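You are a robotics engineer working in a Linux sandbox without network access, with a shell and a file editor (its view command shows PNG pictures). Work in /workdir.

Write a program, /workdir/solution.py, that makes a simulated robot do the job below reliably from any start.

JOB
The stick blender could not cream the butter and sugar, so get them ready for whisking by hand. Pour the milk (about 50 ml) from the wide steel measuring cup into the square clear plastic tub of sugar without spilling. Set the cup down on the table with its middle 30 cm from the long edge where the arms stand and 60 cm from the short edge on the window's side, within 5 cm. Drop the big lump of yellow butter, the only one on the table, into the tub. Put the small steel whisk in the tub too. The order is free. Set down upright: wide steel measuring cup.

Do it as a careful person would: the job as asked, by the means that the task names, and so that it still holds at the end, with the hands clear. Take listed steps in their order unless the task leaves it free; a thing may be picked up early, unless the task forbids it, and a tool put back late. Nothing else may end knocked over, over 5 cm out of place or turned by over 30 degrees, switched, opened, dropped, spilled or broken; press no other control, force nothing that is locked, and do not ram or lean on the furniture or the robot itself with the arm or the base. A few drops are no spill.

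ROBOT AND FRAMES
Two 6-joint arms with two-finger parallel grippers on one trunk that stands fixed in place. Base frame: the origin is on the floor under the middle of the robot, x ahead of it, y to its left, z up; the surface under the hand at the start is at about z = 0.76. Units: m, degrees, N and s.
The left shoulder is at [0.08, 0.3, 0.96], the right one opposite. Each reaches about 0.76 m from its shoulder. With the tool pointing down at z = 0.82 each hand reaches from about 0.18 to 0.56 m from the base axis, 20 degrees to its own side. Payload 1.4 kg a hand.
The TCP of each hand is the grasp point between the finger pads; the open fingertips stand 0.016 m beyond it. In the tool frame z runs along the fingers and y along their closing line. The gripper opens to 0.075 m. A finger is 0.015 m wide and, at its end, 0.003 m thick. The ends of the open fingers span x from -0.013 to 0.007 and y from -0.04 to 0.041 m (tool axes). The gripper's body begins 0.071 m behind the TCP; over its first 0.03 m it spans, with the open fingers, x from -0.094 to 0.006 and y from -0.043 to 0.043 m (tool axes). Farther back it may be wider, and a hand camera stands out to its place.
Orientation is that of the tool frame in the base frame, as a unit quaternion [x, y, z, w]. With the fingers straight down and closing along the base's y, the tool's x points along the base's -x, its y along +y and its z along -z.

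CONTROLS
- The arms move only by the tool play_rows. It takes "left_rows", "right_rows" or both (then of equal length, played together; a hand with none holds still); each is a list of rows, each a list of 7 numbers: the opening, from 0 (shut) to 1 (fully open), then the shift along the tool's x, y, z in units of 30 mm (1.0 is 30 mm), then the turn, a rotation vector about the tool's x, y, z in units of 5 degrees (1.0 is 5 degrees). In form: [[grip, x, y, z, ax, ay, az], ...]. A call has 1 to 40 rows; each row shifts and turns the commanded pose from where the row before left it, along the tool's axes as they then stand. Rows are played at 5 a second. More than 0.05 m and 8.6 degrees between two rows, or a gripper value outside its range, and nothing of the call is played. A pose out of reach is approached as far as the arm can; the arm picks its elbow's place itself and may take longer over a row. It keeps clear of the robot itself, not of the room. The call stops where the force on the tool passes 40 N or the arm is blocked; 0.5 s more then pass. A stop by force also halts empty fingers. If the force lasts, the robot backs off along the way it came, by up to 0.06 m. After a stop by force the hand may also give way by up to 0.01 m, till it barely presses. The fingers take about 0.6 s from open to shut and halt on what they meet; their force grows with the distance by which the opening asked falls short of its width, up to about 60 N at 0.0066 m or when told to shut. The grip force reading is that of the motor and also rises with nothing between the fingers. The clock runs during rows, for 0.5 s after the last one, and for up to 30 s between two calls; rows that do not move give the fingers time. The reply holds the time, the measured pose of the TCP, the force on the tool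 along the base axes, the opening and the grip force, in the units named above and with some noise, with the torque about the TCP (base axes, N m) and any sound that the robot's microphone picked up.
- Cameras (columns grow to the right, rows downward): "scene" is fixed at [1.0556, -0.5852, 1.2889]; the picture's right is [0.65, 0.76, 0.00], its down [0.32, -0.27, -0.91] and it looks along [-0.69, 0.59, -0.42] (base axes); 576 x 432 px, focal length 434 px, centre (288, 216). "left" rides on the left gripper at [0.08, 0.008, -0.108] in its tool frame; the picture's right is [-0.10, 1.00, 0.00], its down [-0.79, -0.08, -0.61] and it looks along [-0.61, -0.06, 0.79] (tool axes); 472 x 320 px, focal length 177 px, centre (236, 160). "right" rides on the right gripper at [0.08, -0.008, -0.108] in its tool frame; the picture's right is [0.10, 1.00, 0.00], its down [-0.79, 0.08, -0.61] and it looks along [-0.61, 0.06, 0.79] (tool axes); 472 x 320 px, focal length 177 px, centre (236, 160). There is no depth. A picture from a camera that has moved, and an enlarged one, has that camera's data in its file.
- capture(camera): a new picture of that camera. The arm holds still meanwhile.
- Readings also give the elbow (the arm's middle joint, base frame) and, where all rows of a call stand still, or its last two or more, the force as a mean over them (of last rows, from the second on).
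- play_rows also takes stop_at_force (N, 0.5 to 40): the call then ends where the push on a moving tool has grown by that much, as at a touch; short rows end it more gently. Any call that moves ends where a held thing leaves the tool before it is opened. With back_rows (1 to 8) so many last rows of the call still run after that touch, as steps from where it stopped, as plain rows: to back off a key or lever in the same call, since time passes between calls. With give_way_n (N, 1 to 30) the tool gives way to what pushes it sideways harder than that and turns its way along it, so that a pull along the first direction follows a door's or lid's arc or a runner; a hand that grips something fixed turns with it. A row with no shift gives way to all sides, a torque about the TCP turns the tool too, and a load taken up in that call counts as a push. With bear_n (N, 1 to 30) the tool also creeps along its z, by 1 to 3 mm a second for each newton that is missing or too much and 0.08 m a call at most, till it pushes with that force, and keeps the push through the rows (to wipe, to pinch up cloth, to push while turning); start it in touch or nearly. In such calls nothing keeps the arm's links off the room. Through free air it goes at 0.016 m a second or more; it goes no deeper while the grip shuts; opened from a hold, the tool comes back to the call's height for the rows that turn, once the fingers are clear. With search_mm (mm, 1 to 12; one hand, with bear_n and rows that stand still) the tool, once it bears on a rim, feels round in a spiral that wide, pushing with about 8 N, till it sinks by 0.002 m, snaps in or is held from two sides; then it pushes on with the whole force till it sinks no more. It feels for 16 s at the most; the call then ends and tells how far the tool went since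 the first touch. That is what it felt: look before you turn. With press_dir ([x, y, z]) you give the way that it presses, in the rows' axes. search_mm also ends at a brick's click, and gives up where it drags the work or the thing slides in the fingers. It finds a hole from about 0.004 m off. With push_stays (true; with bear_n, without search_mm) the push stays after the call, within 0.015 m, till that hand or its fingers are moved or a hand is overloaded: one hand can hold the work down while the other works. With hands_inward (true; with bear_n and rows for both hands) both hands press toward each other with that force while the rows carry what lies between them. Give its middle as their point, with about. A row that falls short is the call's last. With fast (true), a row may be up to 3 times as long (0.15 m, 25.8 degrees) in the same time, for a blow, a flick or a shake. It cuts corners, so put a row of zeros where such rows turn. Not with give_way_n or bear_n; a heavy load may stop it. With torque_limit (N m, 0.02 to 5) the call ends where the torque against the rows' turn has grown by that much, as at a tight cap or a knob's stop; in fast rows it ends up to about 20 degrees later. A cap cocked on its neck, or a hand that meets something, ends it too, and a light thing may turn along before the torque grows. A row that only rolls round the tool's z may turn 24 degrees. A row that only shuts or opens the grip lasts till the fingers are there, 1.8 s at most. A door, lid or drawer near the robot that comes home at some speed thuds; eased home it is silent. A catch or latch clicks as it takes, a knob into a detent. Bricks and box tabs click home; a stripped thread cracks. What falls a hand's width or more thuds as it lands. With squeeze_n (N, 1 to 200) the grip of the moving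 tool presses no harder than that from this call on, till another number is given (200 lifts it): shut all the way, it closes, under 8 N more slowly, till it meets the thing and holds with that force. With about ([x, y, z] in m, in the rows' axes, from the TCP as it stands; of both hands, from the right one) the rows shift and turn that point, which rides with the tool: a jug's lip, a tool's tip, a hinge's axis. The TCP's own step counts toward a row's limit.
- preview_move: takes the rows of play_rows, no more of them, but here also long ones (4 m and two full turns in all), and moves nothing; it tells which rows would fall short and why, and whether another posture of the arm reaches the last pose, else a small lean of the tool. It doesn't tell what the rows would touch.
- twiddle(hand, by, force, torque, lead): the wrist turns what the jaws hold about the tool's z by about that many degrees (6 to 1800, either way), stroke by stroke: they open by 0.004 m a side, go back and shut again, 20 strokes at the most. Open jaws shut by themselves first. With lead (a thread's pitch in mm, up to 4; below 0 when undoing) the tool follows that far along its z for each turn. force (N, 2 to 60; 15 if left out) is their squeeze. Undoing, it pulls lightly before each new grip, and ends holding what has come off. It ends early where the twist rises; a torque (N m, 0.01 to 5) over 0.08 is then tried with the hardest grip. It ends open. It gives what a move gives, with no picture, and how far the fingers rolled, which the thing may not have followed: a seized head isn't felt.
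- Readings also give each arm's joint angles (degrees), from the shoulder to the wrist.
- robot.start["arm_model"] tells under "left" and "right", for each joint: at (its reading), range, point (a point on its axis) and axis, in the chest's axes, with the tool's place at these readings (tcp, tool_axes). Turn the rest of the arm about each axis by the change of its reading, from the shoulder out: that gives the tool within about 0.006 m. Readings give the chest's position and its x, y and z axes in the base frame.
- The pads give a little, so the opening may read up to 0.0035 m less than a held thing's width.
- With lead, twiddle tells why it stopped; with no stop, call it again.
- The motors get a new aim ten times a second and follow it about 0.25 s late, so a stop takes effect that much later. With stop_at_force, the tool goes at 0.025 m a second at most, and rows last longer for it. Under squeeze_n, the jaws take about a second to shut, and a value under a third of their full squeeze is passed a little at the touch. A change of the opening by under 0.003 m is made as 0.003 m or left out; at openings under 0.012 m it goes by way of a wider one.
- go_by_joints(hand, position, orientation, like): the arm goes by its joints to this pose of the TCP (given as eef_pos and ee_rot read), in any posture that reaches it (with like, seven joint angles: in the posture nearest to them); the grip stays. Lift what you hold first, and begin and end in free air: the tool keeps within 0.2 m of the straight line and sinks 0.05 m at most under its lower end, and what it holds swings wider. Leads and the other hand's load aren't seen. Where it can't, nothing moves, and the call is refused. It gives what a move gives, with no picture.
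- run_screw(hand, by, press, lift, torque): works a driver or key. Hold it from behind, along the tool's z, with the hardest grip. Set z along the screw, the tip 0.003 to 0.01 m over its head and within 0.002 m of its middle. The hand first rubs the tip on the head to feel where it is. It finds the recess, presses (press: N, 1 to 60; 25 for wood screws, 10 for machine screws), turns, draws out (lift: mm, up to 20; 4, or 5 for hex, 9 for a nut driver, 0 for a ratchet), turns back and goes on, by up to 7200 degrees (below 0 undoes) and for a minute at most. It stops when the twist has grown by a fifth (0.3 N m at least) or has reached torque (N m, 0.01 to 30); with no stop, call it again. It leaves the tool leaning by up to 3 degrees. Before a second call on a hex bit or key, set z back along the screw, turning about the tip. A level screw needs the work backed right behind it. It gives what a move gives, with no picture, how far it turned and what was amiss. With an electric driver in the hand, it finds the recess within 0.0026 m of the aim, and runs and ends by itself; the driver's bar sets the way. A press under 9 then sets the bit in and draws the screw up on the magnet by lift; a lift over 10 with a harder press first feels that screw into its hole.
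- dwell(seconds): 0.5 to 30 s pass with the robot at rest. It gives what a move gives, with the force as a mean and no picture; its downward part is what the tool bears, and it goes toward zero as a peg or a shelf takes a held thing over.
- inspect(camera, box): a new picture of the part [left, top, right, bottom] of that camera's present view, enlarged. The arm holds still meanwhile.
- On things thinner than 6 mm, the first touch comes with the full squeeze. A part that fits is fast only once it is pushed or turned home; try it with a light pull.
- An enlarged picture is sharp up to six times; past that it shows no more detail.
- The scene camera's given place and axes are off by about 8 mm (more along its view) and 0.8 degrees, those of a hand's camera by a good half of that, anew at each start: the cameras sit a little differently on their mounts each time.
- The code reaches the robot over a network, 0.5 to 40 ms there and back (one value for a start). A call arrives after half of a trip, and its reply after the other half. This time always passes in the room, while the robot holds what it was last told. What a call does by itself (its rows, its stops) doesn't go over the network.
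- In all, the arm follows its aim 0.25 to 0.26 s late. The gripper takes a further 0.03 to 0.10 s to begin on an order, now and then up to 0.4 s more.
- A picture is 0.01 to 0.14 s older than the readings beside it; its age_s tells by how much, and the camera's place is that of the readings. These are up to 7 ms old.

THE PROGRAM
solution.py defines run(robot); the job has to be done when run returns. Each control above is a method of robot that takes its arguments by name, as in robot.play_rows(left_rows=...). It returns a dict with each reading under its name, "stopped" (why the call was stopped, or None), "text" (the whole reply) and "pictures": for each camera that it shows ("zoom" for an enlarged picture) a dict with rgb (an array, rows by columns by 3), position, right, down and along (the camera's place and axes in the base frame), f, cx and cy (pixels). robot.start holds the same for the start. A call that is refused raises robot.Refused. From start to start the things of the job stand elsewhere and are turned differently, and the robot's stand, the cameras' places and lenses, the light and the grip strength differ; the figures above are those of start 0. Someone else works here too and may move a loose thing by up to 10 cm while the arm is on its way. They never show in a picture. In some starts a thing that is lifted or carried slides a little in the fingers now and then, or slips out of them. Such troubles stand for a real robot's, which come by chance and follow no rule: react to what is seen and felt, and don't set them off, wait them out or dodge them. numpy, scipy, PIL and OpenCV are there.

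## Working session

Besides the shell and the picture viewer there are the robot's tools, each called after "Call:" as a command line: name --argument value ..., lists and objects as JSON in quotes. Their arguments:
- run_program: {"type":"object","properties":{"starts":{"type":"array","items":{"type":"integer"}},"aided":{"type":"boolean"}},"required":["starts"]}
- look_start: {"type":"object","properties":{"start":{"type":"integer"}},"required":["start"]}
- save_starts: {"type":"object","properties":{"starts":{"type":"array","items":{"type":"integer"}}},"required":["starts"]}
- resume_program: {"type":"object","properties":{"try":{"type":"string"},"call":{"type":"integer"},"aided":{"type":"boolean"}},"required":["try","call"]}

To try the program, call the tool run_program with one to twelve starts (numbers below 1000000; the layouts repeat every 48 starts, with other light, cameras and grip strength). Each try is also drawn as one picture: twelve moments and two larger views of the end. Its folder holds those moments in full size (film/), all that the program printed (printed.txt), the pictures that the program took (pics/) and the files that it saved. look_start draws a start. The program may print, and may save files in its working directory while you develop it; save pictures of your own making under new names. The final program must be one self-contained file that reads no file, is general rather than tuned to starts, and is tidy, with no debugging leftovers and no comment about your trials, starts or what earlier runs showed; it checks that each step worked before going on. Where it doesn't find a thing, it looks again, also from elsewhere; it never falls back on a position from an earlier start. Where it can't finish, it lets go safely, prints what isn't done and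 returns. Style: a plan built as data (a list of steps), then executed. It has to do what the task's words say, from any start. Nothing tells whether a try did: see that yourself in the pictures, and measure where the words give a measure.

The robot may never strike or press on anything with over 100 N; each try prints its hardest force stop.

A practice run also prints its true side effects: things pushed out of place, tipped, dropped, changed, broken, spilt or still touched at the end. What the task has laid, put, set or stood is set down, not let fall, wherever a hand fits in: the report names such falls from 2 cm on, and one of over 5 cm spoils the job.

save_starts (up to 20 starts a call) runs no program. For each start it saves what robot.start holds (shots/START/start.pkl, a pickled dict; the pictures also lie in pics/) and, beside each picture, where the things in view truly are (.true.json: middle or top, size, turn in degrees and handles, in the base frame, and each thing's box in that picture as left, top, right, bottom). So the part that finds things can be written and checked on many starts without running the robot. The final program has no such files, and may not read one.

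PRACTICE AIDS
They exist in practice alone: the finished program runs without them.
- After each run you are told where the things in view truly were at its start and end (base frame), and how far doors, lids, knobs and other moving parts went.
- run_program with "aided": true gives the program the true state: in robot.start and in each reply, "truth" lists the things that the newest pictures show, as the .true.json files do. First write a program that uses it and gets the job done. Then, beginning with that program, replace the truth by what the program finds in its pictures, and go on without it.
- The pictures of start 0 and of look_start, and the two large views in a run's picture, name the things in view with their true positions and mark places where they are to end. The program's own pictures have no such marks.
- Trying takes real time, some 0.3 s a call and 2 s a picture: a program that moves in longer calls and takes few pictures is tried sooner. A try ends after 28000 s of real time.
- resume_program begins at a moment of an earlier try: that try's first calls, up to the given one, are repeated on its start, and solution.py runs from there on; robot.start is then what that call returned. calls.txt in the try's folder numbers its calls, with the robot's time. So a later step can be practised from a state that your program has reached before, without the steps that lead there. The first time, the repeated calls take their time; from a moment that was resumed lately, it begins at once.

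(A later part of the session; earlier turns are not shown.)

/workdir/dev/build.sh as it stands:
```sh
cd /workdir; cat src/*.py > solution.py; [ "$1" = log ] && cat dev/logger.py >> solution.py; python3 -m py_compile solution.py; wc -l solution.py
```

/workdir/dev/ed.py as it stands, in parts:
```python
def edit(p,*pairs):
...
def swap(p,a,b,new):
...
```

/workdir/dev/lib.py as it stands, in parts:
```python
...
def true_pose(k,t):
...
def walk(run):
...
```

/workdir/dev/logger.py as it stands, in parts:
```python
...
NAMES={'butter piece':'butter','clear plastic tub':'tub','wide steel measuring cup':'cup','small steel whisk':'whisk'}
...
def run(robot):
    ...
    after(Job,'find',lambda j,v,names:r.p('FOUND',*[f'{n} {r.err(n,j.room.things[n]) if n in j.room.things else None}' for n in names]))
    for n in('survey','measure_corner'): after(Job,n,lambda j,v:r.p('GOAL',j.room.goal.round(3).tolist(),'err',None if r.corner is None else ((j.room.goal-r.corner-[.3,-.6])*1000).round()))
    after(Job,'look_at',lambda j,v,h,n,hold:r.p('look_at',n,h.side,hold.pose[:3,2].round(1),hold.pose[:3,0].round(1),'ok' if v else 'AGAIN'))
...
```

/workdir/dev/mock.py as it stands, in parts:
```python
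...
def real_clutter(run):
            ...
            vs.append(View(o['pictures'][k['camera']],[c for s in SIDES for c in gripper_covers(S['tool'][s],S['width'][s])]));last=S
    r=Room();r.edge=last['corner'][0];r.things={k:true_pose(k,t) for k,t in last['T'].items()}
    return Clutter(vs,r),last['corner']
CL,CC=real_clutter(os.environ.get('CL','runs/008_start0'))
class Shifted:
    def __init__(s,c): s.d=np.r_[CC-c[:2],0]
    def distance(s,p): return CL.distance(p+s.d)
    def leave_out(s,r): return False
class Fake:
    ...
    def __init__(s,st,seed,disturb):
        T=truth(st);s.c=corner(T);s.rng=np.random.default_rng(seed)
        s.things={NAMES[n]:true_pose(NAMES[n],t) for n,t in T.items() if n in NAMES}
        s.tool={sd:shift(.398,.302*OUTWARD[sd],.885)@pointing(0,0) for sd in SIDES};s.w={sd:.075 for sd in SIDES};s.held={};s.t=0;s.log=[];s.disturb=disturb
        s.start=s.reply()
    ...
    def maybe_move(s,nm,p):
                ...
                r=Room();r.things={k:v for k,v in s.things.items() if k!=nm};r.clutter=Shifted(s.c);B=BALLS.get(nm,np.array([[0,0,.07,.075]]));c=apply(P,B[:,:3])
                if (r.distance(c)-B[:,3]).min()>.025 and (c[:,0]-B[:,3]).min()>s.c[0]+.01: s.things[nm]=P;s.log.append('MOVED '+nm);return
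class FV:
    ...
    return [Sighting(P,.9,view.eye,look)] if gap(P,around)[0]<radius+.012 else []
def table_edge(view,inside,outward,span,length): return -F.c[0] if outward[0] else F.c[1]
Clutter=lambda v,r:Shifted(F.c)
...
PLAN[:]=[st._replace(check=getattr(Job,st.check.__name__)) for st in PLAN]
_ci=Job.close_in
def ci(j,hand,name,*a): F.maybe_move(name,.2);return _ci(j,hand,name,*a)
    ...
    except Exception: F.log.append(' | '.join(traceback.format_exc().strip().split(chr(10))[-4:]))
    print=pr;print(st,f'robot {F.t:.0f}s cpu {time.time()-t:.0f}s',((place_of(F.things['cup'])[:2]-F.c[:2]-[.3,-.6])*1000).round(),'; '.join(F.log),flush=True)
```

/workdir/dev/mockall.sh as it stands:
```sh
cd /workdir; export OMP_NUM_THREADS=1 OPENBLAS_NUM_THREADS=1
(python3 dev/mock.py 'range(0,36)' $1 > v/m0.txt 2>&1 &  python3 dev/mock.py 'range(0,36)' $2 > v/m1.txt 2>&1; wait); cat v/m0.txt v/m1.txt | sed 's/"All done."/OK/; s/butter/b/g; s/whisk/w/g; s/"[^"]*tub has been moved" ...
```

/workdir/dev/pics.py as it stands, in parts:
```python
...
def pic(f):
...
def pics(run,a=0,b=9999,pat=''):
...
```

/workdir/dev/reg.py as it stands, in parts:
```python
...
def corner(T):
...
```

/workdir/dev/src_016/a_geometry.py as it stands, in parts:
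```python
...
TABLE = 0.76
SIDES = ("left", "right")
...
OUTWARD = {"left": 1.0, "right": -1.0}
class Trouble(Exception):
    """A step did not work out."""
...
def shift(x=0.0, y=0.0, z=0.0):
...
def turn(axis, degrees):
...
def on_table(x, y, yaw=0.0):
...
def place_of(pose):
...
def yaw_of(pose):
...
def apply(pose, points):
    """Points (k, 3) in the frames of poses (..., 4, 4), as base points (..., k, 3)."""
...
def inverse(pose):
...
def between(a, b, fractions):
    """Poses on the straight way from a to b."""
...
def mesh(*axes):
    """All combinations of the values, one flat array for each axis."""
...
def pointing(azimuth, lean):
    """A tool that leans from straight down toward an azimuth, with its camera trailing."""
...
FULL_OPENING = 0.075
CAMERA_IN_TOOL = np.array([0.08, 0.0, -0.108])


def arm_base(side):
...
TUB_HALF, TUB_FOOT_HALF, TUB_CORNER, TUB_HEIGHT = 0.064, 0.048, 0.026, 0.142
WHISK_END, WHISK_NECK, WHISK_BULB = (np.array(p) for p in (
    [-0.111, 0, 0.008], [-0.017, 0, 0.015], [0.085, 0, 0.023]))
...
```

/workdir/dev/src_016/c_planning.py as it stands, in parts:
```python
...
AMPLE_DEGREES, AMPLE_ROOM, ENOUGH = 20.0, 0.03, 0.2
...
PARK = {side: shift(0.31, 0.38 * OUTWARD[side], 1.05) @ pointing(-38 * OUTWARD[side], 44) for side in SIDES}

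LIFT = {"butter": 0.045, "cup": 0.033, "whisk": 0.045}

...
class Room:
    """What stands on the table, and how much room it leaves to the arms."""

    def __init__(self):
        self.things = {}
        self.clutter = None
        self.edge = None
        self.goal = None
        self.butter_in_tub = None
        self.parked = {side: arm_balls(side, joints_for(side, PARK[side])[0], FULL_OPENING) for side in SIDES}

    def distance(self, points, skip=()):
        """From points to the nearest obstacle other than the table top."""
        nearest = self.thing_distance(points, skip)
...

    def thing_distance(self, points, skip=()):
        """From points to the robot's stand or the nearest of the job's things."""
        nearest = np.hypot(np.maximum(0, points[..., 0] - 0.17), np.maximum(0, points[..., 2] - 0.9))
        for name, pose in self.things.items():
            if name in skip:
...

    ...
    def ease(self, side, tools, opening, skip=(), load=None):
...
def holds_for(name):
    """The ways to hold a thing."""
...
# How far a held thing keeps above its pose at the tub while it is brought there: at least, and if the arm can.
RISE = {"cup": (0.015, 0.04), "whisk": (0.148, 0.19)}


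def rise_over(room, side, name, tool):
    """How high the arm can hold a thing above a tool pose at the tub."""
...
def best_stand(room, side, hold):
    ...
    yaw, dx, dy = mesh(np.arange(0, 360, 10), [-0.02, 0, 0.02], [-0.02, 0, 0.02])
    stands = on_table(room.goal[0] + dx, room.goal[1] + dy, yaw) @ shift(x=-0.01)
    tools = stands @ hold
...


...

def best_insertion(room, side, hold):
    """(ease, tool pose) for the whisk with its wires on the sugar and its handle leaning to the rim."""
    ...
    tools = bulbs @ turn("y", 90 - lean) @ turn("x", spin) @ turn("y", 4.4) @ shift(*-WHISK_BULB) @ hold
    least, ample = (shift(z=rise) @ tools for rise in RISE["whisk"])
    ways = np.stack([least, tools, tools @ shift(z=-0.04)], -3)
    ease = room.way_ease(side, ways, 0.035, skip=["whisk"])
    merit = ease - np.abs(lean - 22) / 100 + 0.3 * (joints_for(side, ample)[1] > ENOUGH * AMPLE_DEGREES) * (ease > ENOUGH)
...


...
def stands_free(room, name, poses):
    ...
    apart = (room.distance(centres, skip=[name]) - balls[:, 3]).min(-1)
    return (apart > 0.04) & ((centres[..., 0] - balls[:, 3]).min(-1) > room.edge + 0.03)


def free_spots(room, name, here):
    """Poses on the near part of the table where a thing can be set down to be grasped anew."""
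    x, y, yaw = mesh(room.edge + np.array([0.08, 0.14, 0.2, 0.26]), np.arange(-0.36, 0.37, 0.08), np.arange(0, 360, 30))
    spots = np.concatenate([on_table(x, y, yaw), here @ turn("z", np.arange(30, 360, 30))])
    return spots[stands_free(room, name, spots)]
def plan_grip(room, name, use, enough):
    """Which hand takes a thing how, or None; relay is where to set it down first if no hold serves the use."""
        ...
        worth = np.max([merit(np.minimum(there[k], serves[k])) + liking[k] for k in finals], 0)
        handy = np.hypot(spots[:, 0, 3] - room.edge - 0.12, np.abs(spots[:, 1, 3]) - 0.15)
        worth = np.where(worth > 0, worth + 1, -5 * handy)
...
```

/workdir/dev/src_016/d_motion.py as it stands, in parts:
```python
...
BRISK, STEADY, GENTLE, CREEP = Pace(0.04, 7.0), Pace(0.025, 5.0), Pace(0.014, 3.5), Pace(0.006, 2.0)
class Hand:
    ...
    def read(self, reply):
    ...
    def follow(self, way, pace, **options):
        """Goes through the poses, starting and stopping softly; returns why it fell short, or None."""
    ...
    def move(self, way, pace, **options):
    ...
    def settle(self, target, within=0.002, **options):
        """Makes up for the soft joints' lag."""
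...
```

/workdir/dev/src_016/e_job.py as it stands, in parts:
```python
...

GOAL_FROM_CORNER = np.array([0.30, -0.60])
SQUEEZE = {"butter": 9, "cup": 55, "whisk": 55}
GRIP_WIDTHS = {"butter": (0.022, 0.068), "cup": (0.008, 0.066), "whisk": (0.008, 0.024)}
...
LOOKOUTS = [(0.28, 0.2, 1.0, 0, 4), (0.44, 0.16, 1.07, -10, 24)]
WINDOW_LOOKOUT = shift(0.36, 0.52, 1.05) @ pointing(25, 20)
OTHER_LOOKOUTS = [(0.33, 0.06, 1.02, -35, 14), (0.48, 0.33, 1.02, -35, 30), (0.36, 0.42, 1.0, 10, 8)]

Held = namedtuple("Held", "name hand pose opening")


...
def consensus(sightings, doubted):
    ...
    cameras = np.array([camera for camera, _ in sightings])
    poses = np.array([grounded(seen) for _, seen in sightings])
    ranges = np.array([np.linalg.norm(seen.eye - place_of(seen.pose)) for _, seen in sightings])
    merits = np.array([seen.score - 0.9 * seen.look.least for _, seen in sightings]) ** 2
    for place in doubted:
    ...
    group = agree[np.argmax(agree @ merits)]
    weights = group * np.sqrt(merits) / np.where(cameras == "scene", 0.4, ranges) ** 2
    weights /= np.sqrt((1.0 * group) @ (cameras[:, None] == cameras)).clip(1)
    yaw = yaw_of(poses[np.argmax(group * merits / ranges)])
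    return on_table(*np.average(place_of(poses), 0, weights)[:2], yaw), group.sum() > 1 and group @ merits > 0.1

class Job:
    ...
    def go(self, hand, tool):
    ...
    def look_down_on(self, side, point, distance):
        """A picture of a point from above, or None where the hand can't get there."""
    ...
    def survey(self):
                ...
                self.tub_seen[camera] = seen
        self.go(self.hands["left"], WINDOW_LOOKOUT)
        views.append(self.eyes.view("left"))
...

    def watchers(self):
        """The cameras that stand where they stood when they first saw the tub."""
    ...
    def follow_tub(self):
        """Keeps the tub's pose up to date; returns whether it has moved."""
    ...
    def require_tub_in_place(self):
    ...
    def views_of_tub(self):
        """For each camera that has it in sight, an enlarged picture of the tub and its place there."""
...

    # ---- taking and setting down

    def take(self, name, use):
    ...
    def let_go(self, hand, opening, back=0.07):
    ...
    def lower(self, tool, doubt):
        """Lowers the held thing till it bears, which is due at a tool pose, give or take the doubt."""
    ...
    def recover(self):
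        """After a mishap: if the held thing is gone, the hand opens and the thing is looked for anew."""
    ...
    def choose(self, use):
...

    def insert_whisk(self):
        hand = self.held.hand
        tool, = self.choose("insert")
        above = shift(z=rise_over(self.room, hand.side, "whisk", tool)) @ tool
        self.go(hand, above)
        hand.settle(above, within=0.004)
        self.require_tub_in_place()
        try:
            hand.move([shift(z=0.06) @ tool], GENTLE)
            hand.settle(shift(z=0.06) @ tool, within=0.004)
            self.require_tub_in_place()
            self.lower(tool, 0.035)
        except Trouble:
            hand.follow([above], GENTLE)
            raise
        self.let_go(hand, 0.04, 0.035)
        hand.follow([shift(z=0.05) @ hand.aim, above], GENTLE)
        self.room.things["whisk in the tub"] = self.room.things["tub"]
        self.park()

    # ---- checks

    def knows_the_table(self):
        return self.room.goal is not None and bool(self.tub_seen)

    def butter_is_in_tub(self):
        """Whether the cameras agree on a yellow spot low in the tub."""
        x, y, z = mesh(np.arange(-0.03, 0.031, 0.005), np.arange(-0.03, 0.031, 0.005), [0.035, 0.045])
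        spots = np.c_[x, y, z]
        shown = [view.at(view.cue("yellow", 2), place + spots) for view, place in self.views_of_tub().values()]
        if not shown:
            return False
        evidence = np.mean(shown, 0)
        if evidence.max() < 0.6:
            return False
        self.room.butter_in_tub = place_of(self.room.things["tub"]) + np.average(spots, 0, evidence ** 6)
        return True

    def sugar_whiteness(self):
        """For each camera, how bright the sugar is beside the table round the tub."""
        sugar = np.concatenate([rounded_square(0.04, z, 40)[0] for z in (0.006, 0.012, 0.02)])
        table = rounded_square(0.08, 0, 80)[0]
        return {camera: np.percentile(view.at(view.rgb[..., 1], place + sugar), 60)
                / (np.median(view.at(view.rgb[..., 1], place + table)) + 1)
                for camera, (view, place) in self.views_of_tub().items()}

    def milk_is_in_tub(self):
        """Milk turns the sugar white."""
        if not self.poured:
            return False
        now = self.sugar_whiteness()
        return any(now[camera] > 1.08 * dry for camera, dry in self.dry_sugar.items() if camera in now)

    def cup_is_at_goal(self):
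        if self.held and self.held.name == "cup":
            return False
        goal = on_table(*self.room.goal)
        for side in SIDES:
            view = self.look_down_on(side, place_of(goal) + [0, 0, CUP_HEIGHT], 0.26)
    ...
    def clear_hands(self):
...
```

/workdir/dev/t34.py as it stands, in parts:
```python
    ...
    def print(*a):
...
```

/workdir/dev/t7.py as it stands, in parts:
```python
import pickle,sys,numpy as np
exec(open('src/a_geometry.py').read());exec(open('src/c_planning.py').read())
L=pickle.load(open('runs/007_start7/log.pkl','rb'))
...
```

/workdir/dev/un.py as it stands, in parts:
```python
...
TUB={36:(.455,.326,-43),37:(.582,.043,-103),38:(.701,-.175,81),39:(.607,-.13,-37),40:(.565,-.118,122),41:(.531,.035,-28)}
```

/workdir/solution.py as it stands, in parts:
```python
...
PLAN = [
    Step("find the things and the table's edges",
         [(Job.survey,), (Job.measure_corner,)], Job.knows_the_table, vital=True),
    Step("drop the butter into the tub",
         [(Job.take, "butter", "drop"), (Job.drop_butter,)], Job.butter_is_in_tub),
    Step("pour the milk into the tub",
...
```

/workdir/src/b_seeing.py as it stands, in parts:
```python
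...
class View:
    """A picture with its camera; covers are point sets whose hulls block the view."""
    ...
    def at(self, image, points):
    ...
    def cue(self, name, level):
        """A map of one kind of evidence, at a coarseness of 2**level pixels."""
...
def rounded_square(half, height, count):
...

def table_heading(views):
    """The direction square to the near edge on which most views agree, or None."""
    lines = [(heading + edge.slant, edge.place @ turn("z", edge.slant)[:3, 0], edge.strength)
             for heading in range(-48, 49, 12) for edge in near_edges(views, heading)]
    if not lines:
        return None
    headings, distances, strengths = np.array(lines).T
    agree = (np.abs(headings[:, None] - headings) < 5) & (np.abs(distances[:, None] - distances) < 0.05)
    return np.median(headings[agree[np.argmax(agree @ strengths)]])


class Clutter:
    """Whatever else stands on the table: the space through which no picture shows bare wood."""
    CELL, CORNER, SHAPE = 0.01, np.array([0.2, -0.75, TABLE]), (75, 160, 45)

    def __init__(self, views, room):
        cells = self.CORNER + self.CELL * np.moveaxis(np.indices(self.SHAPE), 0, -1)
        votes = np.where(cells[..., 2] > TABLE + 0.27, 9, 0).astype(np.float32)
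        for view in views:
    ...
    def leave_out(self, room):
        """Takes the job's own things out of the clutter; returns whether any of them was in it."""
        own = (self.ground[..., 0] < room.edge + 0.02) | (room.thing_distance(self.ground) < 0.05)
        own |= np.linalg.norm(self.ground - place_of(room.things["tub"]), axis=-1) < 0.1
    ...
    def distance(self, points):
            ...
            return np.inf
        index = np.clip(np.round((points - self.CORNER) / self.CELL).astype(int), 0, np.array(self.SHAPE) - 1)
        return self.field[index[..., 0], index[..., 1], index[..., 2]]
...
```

```bash
cd /workdir; python3 - <<'E'
import sys;sys.path.insert(0,'dev')
from ed import *
swap('src/b_seeing.py','def table_heading(views):','class Clutter:','''def table_heading(views):
    """By how much the table is turned from the robot, or None; what the cameras' aim can't tell from square counts as square."""
    lines = [(heading + edge.slant, edge.place @ turn("z", edge.slant)[:3, 0], edge.strength)
             for heading in range(-48, 49, 12) for edge in near_edges(views, heading)]
    if not lines:
        return None
    headings, distances, strengths = np.array(lines).T
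    agree = (np.abs(headings[:, None] - headings) < 8) & (np.abs(distances[:, None] - distances) < 0.06)
    heading = np.average(headings, weights=strengths * agree[np.argmax(agree @ strengths)])
    return heading if abs(heading) > 6 else 0.0


''')
edit('src/b_seeing.py',
('''    CELL, CORNER, SHAPE = 0.01, np.array([0.2, -0.75, TABLE]), (75, 160, 45)

    def __init__(self, views, room):
        cells = self.CORNER + self.CELL * np.moveaxis(np.indices(self.SHAPE), 0, -1)
''','''    CELL, SHAPE = 0.01, (75, 160, 45)

    def __init__(self, views, room):
        self.origin = room.axes @ on_table(0.2, -0.75)
        cells = apply(self.origin, self.CELL * np.moveaxis(np.indices(self.SHAPE), 0, -1))
'''),
("own = (self.ground[..., 0] < room.edge + 0.02) |","own = (room.from_edge(self.ground) < 0.02) |"),
("        index = np.clip(np.round((points - self.CORNER) / self.CELL).astype(int), 0, np.array(self.SHAPE) - 1)",
 "        index = np.clip(np.round(apply(inverse(self.origin), points) / self.CELL).astype(int), 0, np.array(self.SHAPE) - 1)"))

edit('src/c_planning.py',
('''LIFT = {"butter": 0.045,''','''GOAL_FROM_CORNER = np.array([0.30, -0.60])
LIFT = {"butter": 0.045,'''),
('''    """What stands on the table, and how much room it leaves to the arms."""
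''','''    """What stands on the table, and how much room it leaves to the arms.

    The table's axes run across it and along it toward the window; its near corner there is given in these axes.
    """
'''),
('''        self.edge = None
        self.goal = None
''','''        self.axes = None
        self.corner = None
'''),
('''    def distance(self, points, skip=()):
        """From points to the nearest obstacle other''','''    def goal(self):
        return self.axes @ on_table(*(self.corner + GOAL_FROM_CORNER))

    def from_edge(self, points):
        return points @ self.axes[:3, 0] - self.corner[0]

    def distance(self, points, skip=()):
        """From points to the nearest obstacle other'''),
('''        nearest = np.hypot(np.maximum(0, points[..., 0] - 0.17), np.maximum(0, points[..., 2] - 0.9))
''','''        nearest = np.linalg.norm(np.maximum(0, np.abs(points) - STAND_CORNER), axis=-1)
'''),
("    stands = on_table(room.goal[0] + dx, room.goal[1] + dy, yaw) @ shift(x=-0.01)",
 '    stands = room.goal() @ shift(dx, dy) @ turn("z", yaw) @ shift(x=-0.01)'),
("((centres[..., 0] - balls[:, 3]).min(-1) > room.edge + 0.03)","((room.from_edge(centres) - balls[:, 3]).min(-1) > 0.03)"),
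("mesh(room.edge + np.array([0.08, 0.14, 0.2, 0.26])","mesh(room.corner[0] + np.array([0.08, 0.14, 0.2, 0.26])"),
("spots = np.concatenate([on_table(x, y, yaw), here","spots = np.concatenate([room.axes @ on_table(x, y, yaw), here"),
("np.hypot(spots[:, 0, 3] - room.edge - 0.12,","np.hypot(room.from_edge(place_of(spots)) - 0.12,"),
('''def best_insertion(room, side, hold):''','''def over_middle(room, tools, hold):
    """The tool poses, shifted sideways so that the whisk's wires hang over the tub's middle."""
    bulbs = place_of(tools @ inverse(hold) @ shift(*WHISK_BULB))
    return shift(*(place_of(room.things["tub"]) - bulbs).T[:2]) @ tools


def best_insertion(room, side, hold):'''),
('''    least, ample = (shift(z=rise) @ tools for rise in RISE["whisk"])
    ways = np.stack([least, tools, tools @ shift(z=-0.04)], -3)
''','''    entry, least, ample = (shift(z=rise) @ over_middle(room, tools, hold) for rise in (ENTRY, *RISE["whisk"]))
    ways = np.stack([least, entry, tools, tools @ shift(z=-0.04)], -3)
'''),
('''RISE = {"cup": (0.015, 0.04), "whisk": (0.148, 0.19)}
''','''RISE = {"cup": (0.015, 0.04), "whisk": (0.148, 0.19)}
# Down to this height above its last pose the whisk keeps to the tub's middle.
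ENTRY = 0.06
'''))
edit('src/a_geometry.py',('''CAMERA_IN_TOOL = np.array([0.08, 0.0, -0.108])
''','''CAMERA_IN_TOOL = np.array([0.08, 0.0, -0.108])
STAND_CORNER = np.array([0.17, 0.44, 0.9])
'''))

p='src/e_job.py'
edit(p,('''GOAL_FROM_CORNER = np.array([0.30, -0.60])
''',''),
('''WINDOW_LOOKOUT = shift(0.36, 0.52, 1.05) @ pointing(25, 20)
OTHER_LOOKOUTS = [(0.33, 0.06, 1.02, -35, 14), (0.48, 0.33, 1.02, -35, 30), (0.36, 0.42, 1.0, 10, 8)]
''','''OTHER_LOOKOUTS = [(0.33, 0.06, 1.02, -35, 14), (0.48, 0.33, 1.02, -35, 30), (0.36, 0.42, 1.0, 10, 8)]
# In the table's axes.
WINDOW_LOOKOUT = shift(0.36, 0.52, 1.05) @ pointing(25, 20)
'''),
('''    poses = np.array([grounded(seen) for _, seen in sightings])
    ranges''','''    poses = np.array([grounded(seen) for _, seen in sightings])
    fitted = np.array([place_of(seen.pose) for _, seen in sightings])
    ranges'''),
('''    weights = group * np.sqrt(merits) / np.where(cameras == "scene", 0.4, ranges) ** 2''','''    weights = group * merits / np.where(cameras == "scene", 0.6, ranges) ** 2'''),
("on_table(*np.average(place_of(poses), 0, weights)[:2], yaw)","on_table(*np.average(fitted, 0, weights)[:2], yaw)"),
("return self.room.goal is not None and bool(self.tub_seen)","return self.room.corner is not None and bool(self.tub_seen)"),
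('''        goal = on_table(*self.room.goal)
''','''        goal = self.room.goal()
'''))
swap(p,'''        self.go(self.hands["left"], WINDOW_LOOKOUT)''','''    def watchers(self):''','''        heading = table_heading(views)
        if heading is None:
            raise Trouble("the table's long edge was not found")
        room.axes = turn("z", heading)
        tools = between(room.axes @ WINDOW_LOOKOUT, PARK["left"], np.linspace(0, 1, 11))
        self.go(self.hands["left"], tools[np.argmax(room.ease("left", tools, FULL_OPENING) > ENOUGH)])
        views.append(self.eyes.view("left"))
        backs = [edge.place[0] for edge in near_edges(views, heading)]
        side = table_edge(views[-1], room.axes, (0.5, 0.5), (0, 1), 0.45, 0.35)
        if not backs or side is None:
            raise Trouble("the table's edges were not found")
        room.corner = np.array([np.median(backs), side.place[1]])
        room.clutter = Clutter(views, room)

    def measure_corner(self):
        """Takes the table's corner again from close by; what a wrong aim of the camera adds shrinks with the distance."""
        room, (x, y) = self.room, self.room.corner
        view = self.look_down_on("left", place_of(room.axes @ on_table(x + 0.02, y - 0.02)), 0.19)
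        if view:
            back = table_edge(view, room.axes, (x + 0.05, y - 0.1), (-1, 0), 0.1, 0.16)
            side = table_edge(view, room.axes, (x + 0.12, y - 0.05), (0, 1), 0.1, 0.2)
            if back:
                room.corner[0] += (back.place[0] - x) / 2
            if side:
                room.corner[1] += (side.place[1] - y) * 4 / 3

''')
edit(p,('''    # ---- taking and setting down
''','''    def views_into_tub(self):
        """The like from above the tub, by the first hand that gets there."""
        tub = self.room.things["tub"]
        for side in sorted(SIDES, key=lambda side: -OUTWARD[side] * tub[1, 3]):
            view = self.look_down_on(side, place_of(tub) + [0, 0, TUB_HEIGHT / 2], 0.3)
            seen = view and self.eyes.sight(side, view, "tub", tub, 0.05)
            if seen:
                return {side: (view, place_of(seen.pose))}
        return {}

    # ---- taking and setting down
'''))
swap(p,'''    def insert_whisk(self):''','''        self.let_go(hand, 0.04, 0.035)''','''    def insert_whisk(self):
        _, hand, pose, _ = self.held
        tool, = self.choose("insert")
        middle = over_middle(self.room, tool, pose)
        above = shift(z=rise_over(self.room, hand.side, "whisk", middle)) @ middle
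        self.go(hand, above)
        hand.settle(above, within=0.004)
        self.require_tub_in_place()
        try:
            hand.move([shift(z=ENTRY) @ middle], GENTLE)
            hand.settle(shift(z=ENTRY) @ middle, within=0.004)
            self.require_tub_in_place()
            self.lower(tool, 0.035)
        except Trouble:
            # It may have been turned in the fingers, so it is to be grasped anew.
            hand.follow([above], GENTLE)
            self.recover()
            self.follow_tub()
            self.clear_hands()
            raise
''')
swap(p,'''    def butter_is_in_tub(self):''','''    def cup_is_at_goal(self):''','''    def butter_is_in_tub(self):
        """Whether the cameras agree on a yellow spot low in the tub, or else one shows from above."""
        spots = np.transpose(mesh(np.arange(-0.03, 0.031, 0.005), np.arange(-0.03, 0.031, 0.005), [0.035, 0.045]))
        for views in (self.views_of_tub, self.views_into_tub):
            shown = [view.at(view.cue("yellow", 2), place + spots) for view, place in views().values()]
            evidence = np.mean(shown or [0], 0)
            if evidence.max() > 0.6:
                self.room.butter_in_tub = place_of(self.room.things["tub"]) + np.average(spots, 0, evidence ** 6)
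                return True
        return False

    def sugar_whiteness(self):
        """For each camera that has the sugar in sight, how bright it is beside the table round the tub."""
        sugar = np.concatenate([rounded_square(0.04, z, 40)[0] for z in (0.006, 0.012, 0.02)])
        table = rounded_square(0.08, 0, 80)[0]
        return {camera: np.percentile(view.at(view.rgb[..., 1], place + sugar), 60)
                / (np.median(view.at(view.rgb[..., 1], place + table)) + 1)
                for camera, (view, place) in self.views_of_tub().items()
                if view.at(view.cue("pale", 2) * view.free, place + sugar).mean() > 0.35}

    def milk_is_in_tub(self):
        """Whether the cup has been turned right over above the tub and the sugar, where it is in sight, has turned white."""
        if not self.poured:
            return False
        now = self.sugar_whiteness()
        gains = [now[camera] / dry for camera, dry in self.dry_sugar.items() if camera in now]
        return not gains or max(gains) > 1.08

''')
E
cat > dev/t65.py <<'E'
exec(open('dev/un.py').read())
sugar=np.concatenate([rounded_square(0.04, z, 40)[0] for z in (0.006, 0.012, 0.02)])
def f(v,T):
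    fit=search(v,LOOKS['tub'][0],T,0.05,20,2)[0]
    return f"{v.at(v.cue('pale',2)*v.free,place_of(fit.pose)+sugar).mean():.2f}"
if sys.argv[1]=='0':
  for s in range(37,42):
    run=f'runs/016_start{s}';fs=pics(run,1);T=on_table(*TUB[s]);out=[]
    for a,b in zip(fs,fs[1:]):
        if 'zoom' in b and 'scene' in a and len(out)<7: out.append(f(View(pic(b)),T))
    print(s,*out)
for run in sorted(glob.glob('runs/01[12]*'))[int(sys.argv[1])::2]:
    if not os.path.exists(run+'/log.pkl'): continue
    out=[]
    for i,n,k,o,S in walk(run):
        if n=='inspect' and 'sugar_whiteness' in k['tag'] and len(out)<4:
            out.append(k['camera'][0]+f(View(o['pictures']['zoom'],[c for s in SIDES for c in gripper_covers(S['tool'][s],S['width'][s])]),true_pose('tub',S['T']['tub'])))
    print(run[5:],*out,'|',*[l.split('white')[1].strip() for l in open(run+'/dev.txt') if ' white ' in l][:2])
E
export OMP_NUM_THREADS=1; (python3 dev/t65.py 0 > v/o0.txt & python3 dev/t65.py 1 > v/o1.txt; wait); cat v/o0.txt v/o1.txt | cut -c1-190
```

```text
37 0.96 0.96 0.82 0.80 0.71 0.79
38 0.37 0.37 0.38 0.38 0.38 0.38 0.38
39 0.95 0.94 0.80 0.81 0.87 0.88
40 0.91 0.91 0.91 0.67 0.68 0.64 0.62
41 0.96 0.96 0.85 0.84 0.86 0.86
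011_start10 s0.69 r0.74 s0.66 r0.73 | {'scene': 0.86, 'right': 1.51} {'scene': 1.01, 'right': 1.77}
011_start12 s0.34 s0.37 | {'scene': 93.58} {'scene': 132.14}
011_start14 s0.45 l0.90 s0.45 l0.92 | {'scene': 0.98, 'left': 1.34} {'scene': 0.98, 'left': 1.52}
011_start2 s0.88 l0.84 s0.89 l0.86 | {'scene': 1.46, 'left': 1.65} {'scene': 1.85, 'left': 1.85}
011_start4 s0.68 s0.61 | {'scene': 1.13} {'scene': 1.67}
011_start8 s0.90 l0.28 s0.92 l0.95 | {'scene': 1.44} {'scene': 1.76, 'left': 1.71}
012_start18 s0.71 s0.72 | {'scene': 1.13} {'scene': 1.42}
012_start20 s0.78 r0.65 s0.81 r0.64 | {'scene': 1.05, 'right': 1.29} {'scene': 1.48, 'right': 1.5}
012_start22 s0.42 l0.33 s0.42 l0.87 | {'scene': 2.75} {'scene': 3.27, 'left': 1.81}
012_start24 s0.85 s0.79 | {'scene': 0.92} {'scene': 1.32}
011_start11 s0.75 s0.78 | {'scene': 1.28} {'scene': 1.76}
011_start13 s0.25 l0.04 s0.25 l0.78 | {'scene': 47.21, 'left': 0.78} {'scene': 92.22, 'left': 1.94}
011_start15 s0.50 s0.51 s0.52 | {'scene': 1.53} {'scene': 1.97}
011_start29 s0.61 s0.61 | {'scene': 1.41} {'scene': 1.69}
011_start5 s0.77 s0.77 l0.00 s0.78 | {'scene': 0.9, 'left': 0.71} {'scene': 1.5, 'left': 1.8}
011_start9 s0.89 l0.84 s0.91 l0.88 | {'scene': 1.42, 'left': 1.48} {'scene': 1.86, 'left': 1.62}
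012_start16 s0.60 l0.76 s0.61 l0.74 | {'scene': 1.83, 'left': 1.35} {'scene': 2.07, 'left': 1.74}
012_start19 s0.84 s0.87 | {'scene': 1.13} {'scene': 1.38}
012_start21 s0.70 s0.70 | {'scene': 1.14} {'scene': 1.48}
012_start23 s0.49 s0.53 | {'scene': 105.5} {'scene': 171.12}
012_start25 s0.76 s0.74 s0.75 | {'scene': 1.13} {'scene': 1.17}
```

Call:
save_starts --starts '[36,37,38,39,40,41]'

```text
shots/36: start.pkl, pics/000_scene.true.json, pics/000_right.true.json, pics/000_left.true.json
shots/37: start.pkl, pics/000_scene.true.json, pics/000_right.true.json, pics/000_left.true.json
shots/38: start.pkl, pics/000_scene.true.json, pics/000_right.true.json, pics/000_left.true.json
shots/39: start.pkl, pics/000_scene.true.json, pics/000_right.true.json, pics/000_left.true.json
shots/40: start.pkl, pics/000_scene.true.json, pics/000_right.true.json, pics/000_left.true.json
shots/41: start.pkl, pics/000_scene.true.json, pics/000_right.true.json, pics/000_left.true.json
```

```bash
cd /workdir; sed -i 's/place + sugar).mean() > 0.35}/place + sugar).mean() > 0.55}/' src/e_job.py; python3 - <<'E'
import sys;sys.path.insert(0,'dev')
from ed import *
edit('dev/mock.py',
("r=Room();r.edge=last['corner'][0];","r=Room();r.axes=shift();r.corner=last['corner'];"),
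("return CL.distance(p+s.d)","return CL.distance(p@F.axes[:3,:3]+s.d)"),
("""        s.things={NAMES[n]:true_pose(NAMES[n],t) for n,t in T.items() if n in NAMES}
""","""        s.things={NAMES[n]:true_pose(NAMES[n],t) for n,t in T.items() if n in NAMES};s.h=float(os.environ.get('ROT',0))
        s.things={k:turn('z',s.h)@v for k,v in s.things.items()}
        if st==36: s.h=45;s.c=np.array([.23,.75,.76])
        s.axes=turn('z',s.h)
"""),
("(c[:,0]-B[:,3]).min()>s.c[0]+.01","(c@s.axes[:3,0]-B[:,3]).min()>s.c[0]+.01"),
("def table_edge(view,inside,outward,span,length): return -F.c[0] if outward[0] else F.c[1]",
 "def table_edge(view,axes,inside,outward,span,length): return Edge(F.c,0,1)\ndef table_heading(v): return F.h"),
("((place_of(F.things['cup'])[:2]-F.c[:2]","(((place_of(F.things['cup'])@F.axes[:3,:3])[:2]-F.c[:2]"),
("_ci=Job.close_in","""_ld=Job.look_down_on
def ld(j,*a):
    v=_ld(j,*a)
    if v is None: F.log.append('NOVANTAGE')
    return v
Job.look_down_on=ld
_db=Job.drop_butter
def db(j): _db(j);j.views_into_tub() or F.log.append('NOINTO')
Job.drop_butter=db
_ci=Job.close_in"""))
edit('dev/mockall.sh',("(python3 dev/mock.py 'range(0,36)' $1 > v/m0.txt 2>&1 &  python3 dev/mock.py 'range(0,36)' $2","(python3 dev/mock.py 'range(0,42)' $1 > v/m0.txt 2>&1 &  python3 dev/mock.py 'range(0,42)' $2"))
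edit('dev/logger.py',
("r.p('GOAL',j.room.goal.round(3).tolist(),'err',None if r.corner is None else ((j.room.goal-r.corner-[.3,-.6])*1000).round())",
 "r.p('GOAL',place_of(j.room.goal()).round(3).tolist(),'heading',yaw_of(j.room.axes).round(1),'corner',j.room.corner.round(3).tolist(),'err',None if r.corner is None else ((place_of(j.room.goal())[:2]-r.corner-[.3,-.6])*1000).round())"))
E
sh dev/mockall.sh 0 1; grep -h "^3[6-9]\|^4" v/m0.txt v/m1.txt | cut -c1-200; grep -c "NOVANT\|NOINTO" v/m0.txt v/m1.txt
```

```text
13 robot 207s cpu 3s [8. 6.] b in; cup down; cup down; "put the w into the tub: the w can't be brought to the tub in this hold"; w down; w in; OK
20 robot 225s cpu 6s [10.  2.] b in; cup down; MOVED w; "put the w into the tub: the w can't be brought to the tub in this hold"; w down; MOVED w; w down; w in; OK
84
4 robot 183s cpu 2s [8. 6.] butter in; cup down; cup down; whisk in; "All done."
36 robot 204s cpu 2s [8. 6.] butter in; cup down; cup down; whisk in; "All done."
37 robot 192s cpu 2s [9. 3.] butter in; cup down; cup down; whisk in; "All done."
38 robot 221s cpu 3s [8. 6.] butter in; cup down; cup down; whisk down; whisk in; "All done."
39 robot 184s cpu 2s [8. 6.] butter in; cup down; cup down; whisk in; "All done."
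40 robot 200s cpu 3s [ 9. -5.] butter in; cup down; cup down; whisk down; whisk in; "All done."
41 robot 153s cpu 1s [ 9. -3.] butter in; cup down; whisk in; "All done."
4 robot 175s cpu 2s [8. 6.] butter in; cup down; cup down; whisk in; "All done."
36 robot 196s cpu 2s [8. 6.] butter in; cup down; cup down; whisk in; "All done."
37 robot 230s cpu 3s [9. 3.] butter in; MOVED cup; cup down; cup down; whisk down; MOVED tub; "put the whisk into the tub: the tub has been moved"; whisk in; "All done."
38 robot 227s cpu 3s [8. 6.] MOVED tub; "drop the butter into the tub: the tub has been moved"; butter in; cup down; cup down; whisk down; whisk in; "All done."
39 robot 230s cpu 3s [8. 6.] MOVED butter; butter in; cup down; MOVED tub; "pour the milk into the tub: the tub has been moved"; cup down; whisk down; whisk in; "All done."
40 robot 240s cpu 4s [ 9. -5.] MOVED butter; MOVED butter; MOVED butter; MOVED butter; butter in; MOVED cup; cup down; cup down; whisk down; whisk in; "All done."
41 robot 160s cpu 2s [ 9. -3.] butter in; cup down; MOVED whisk; whisk in; "All done."
v/m0.txt:0
v/m1.txt:0
```

```bash
cd /workdir; cat > dev/t66.py <<'E'
sys_argv=None
exec(open('dev/mock.py').read().split("if __name__")[0])
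new=over_middle
for st in (13,20,2,38,40,36):
    F=Fake(st,0,0);r=Room();r.axes=F.axes;r.corner=F.c;r.things=dict(F.things);r.clutter=Shifted(F.c);del r.things['butter'],r.things['cup']
    out=[]
    for om in(lambda room,t,h:t,new):
        over_middle=om;e=np.array([best_insertion(r,s,h.pose)[0] for s in SIDES for h in holds_for('whisk') if h.serves and h.liking>.85])
        g=plan_grip(r,'whisk','insert',ENOUGH);out.append(((e>.2).sum(),(e>.5).sum(),g.side,g.relay is not None,round(float(best_insertion(r,g.side,g.hold.pose)[0]),2),round(float(best_insertion(r,g.side,g.hold.pose@shift(z=.01))[0]),2)))
    print(st,*[' '.join(map(str,o)) for o in out],sep=' | ')
E
python3 dev/t66.py; grep -c "whisk down" v/m0.txt; for r in 45 -45 25; do ROT=$r python3 dev/mock.py 'range(0,6)' 0 | cut -c1-260; done
```

```text
13 | 25 24 right False 0.68 0.36 | 25 18 right False 0.95 0.71
20 | 26 24 right False 0.7 0.39 | 26 18 right False 0.35 0.08
2 | 24 24 right False 0.67 0.33 | 25 18 right False 0.9 0.63
38 | 20 13 right True -0.3 -0.38 | 21 14 right True -0.41 -0.48
40 | 25 24 right False 0.69 0.37 | 25 18 right True 0.17 0.01
36 | 26 19 right False 0.76 0.72 | 24 18 right False 1.0 0.96
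16
0 robot 345s cpu 3s [-149.   43.] butter in; "pour the milk into the tub: no hand can take the cup where it is"; "pour the milk into the tub: no hand can take the cup where it is"; "pour the milk into the tub: no hand can take the cup where it is"; "pour the m
1 robot 194s cpu 2s [9. 5.] butter in; cup down; cup down; whisk in; "All done."
2 robot 192s cpu 2s [6. 8.] butter in; cup down; cup down; whisk in; "All done."
3 robot 208s cpu 2s [ 8. -6.] butter in; cup down; cup down; whisk down; whisk in; "All done."
4 robot 346s cpu 3s [-233.   28.] butter in; "pour the milk into the tub: no hand can take the cup where it is"; "pour the milk into the tub: no hand can take the cup where it is"; "pour the milk into the tub: no hand can take the cup where it is"; "pour the m
5 robot 206s cpu 2s [8. 6.] butter in; cup down; cup down; whisk down; whisk in; "All done."
0 robot 197s cpu 3s [10.  2.] butter in; cup down; whisk down; whisk in; "All done."
1 robot 293s cpu 6s [10.  2.] "drop the butter into the tub: no hand can take the whisk where it is"; "drop the butter into the tub: no hand can take the whisk where it is"; "drop the butter into the tub: no hand can take the whisk where it is"; "drop the butt
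2 robot 320s cpu 2s [9. 3.] whisk down; "drop the butter into the tub: no hand can take the butter where it is"; "drop the butter into the tub: no hand can take the butter where it is"; "drop the butter into the tub: no hand can take the butter where it is"; "
3 robot 324s cpu 1s [10.  2.] butter in; cup down; cup down; "put the whisk into the tub: the whisk was not found where a hand can take it"; "put the whisk into the tub: the whisk was not found where a hand can take it"; "put the whisk into the tub: the whisk 
4 robot 354s cpu 3s [3. 9.] whisk down; "drop the butter into the tub: no hand can take the butter where it is"; "drop the butter into the tub: no hand can take the butter where it is"; "drop the butter into the tub: no hand can take the butter where it is"; "
5 robot 163s cpu 1s [3. 9.] butter in; cup down; whisk in; "All done."
0 robot 175s cpu 2s [9. 3.] butter in; cup down; cup down; whisk in; "All done."
1 robot 188s cpu 2s [ 5. -9.] butter in; cup down; cup down; whisk in; "All done."
2 robot 176s cpu 2s [ 8. -6.] butter in; cup down; cup down; whisk in; "All done."
3 robot 265s cpu 5s [ 8. -6.] butter in; cup down; cup down; "put the whisk into the tub: no hand can take the whisk where it is"; "put the whisk into the tub: no hand can take the whisk where it is"; "put the whisk into the tub: no hand can take the whisk whe
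4 robot 214s cpu 3s [9. 3.] butter in; cup down; cup down; whisk down; whisk in; "All done."
5 robot 207s cpu 3s [9. 3.] butter in; cup down; cup down; whisk down; whisk in; "All done."
```

```bash
cd /workdir; cat > dev/exp4.py <<'E'

def _above(j):
    v=j.views_into_tub()
    spots=np.transpose(mesh(np.arange(-0.03, 0.031, 0.005), np.arange(-0.03, 0.031, 0.005), [0.035, 0.045]))
    for c,(view,place) in v.items():
        e=view.at(view.cue("yellow",2),place+spots);j.robot.p('ABOVE',c,e.max().round(2),(np.average(spots,0,e**6+1e-9)*1000).round(),'true',((np.array(j.robot.T['butter']['centre'])-j.robot.T['tub']['centre'])*1000).round())
    if not v: j.robot.p('ABOVE none')
PLAN[:]=[PLAN[0],PLAN[1]._replace(actions=[(_above,),*PLAN[1].actions,(_above,),(Job.park,)])]
E
sh dev/build.sh log; cat dev/exp4.py >> solution.py; python3 -m py_compile solution.py
```

```text
1715 solution.py
```

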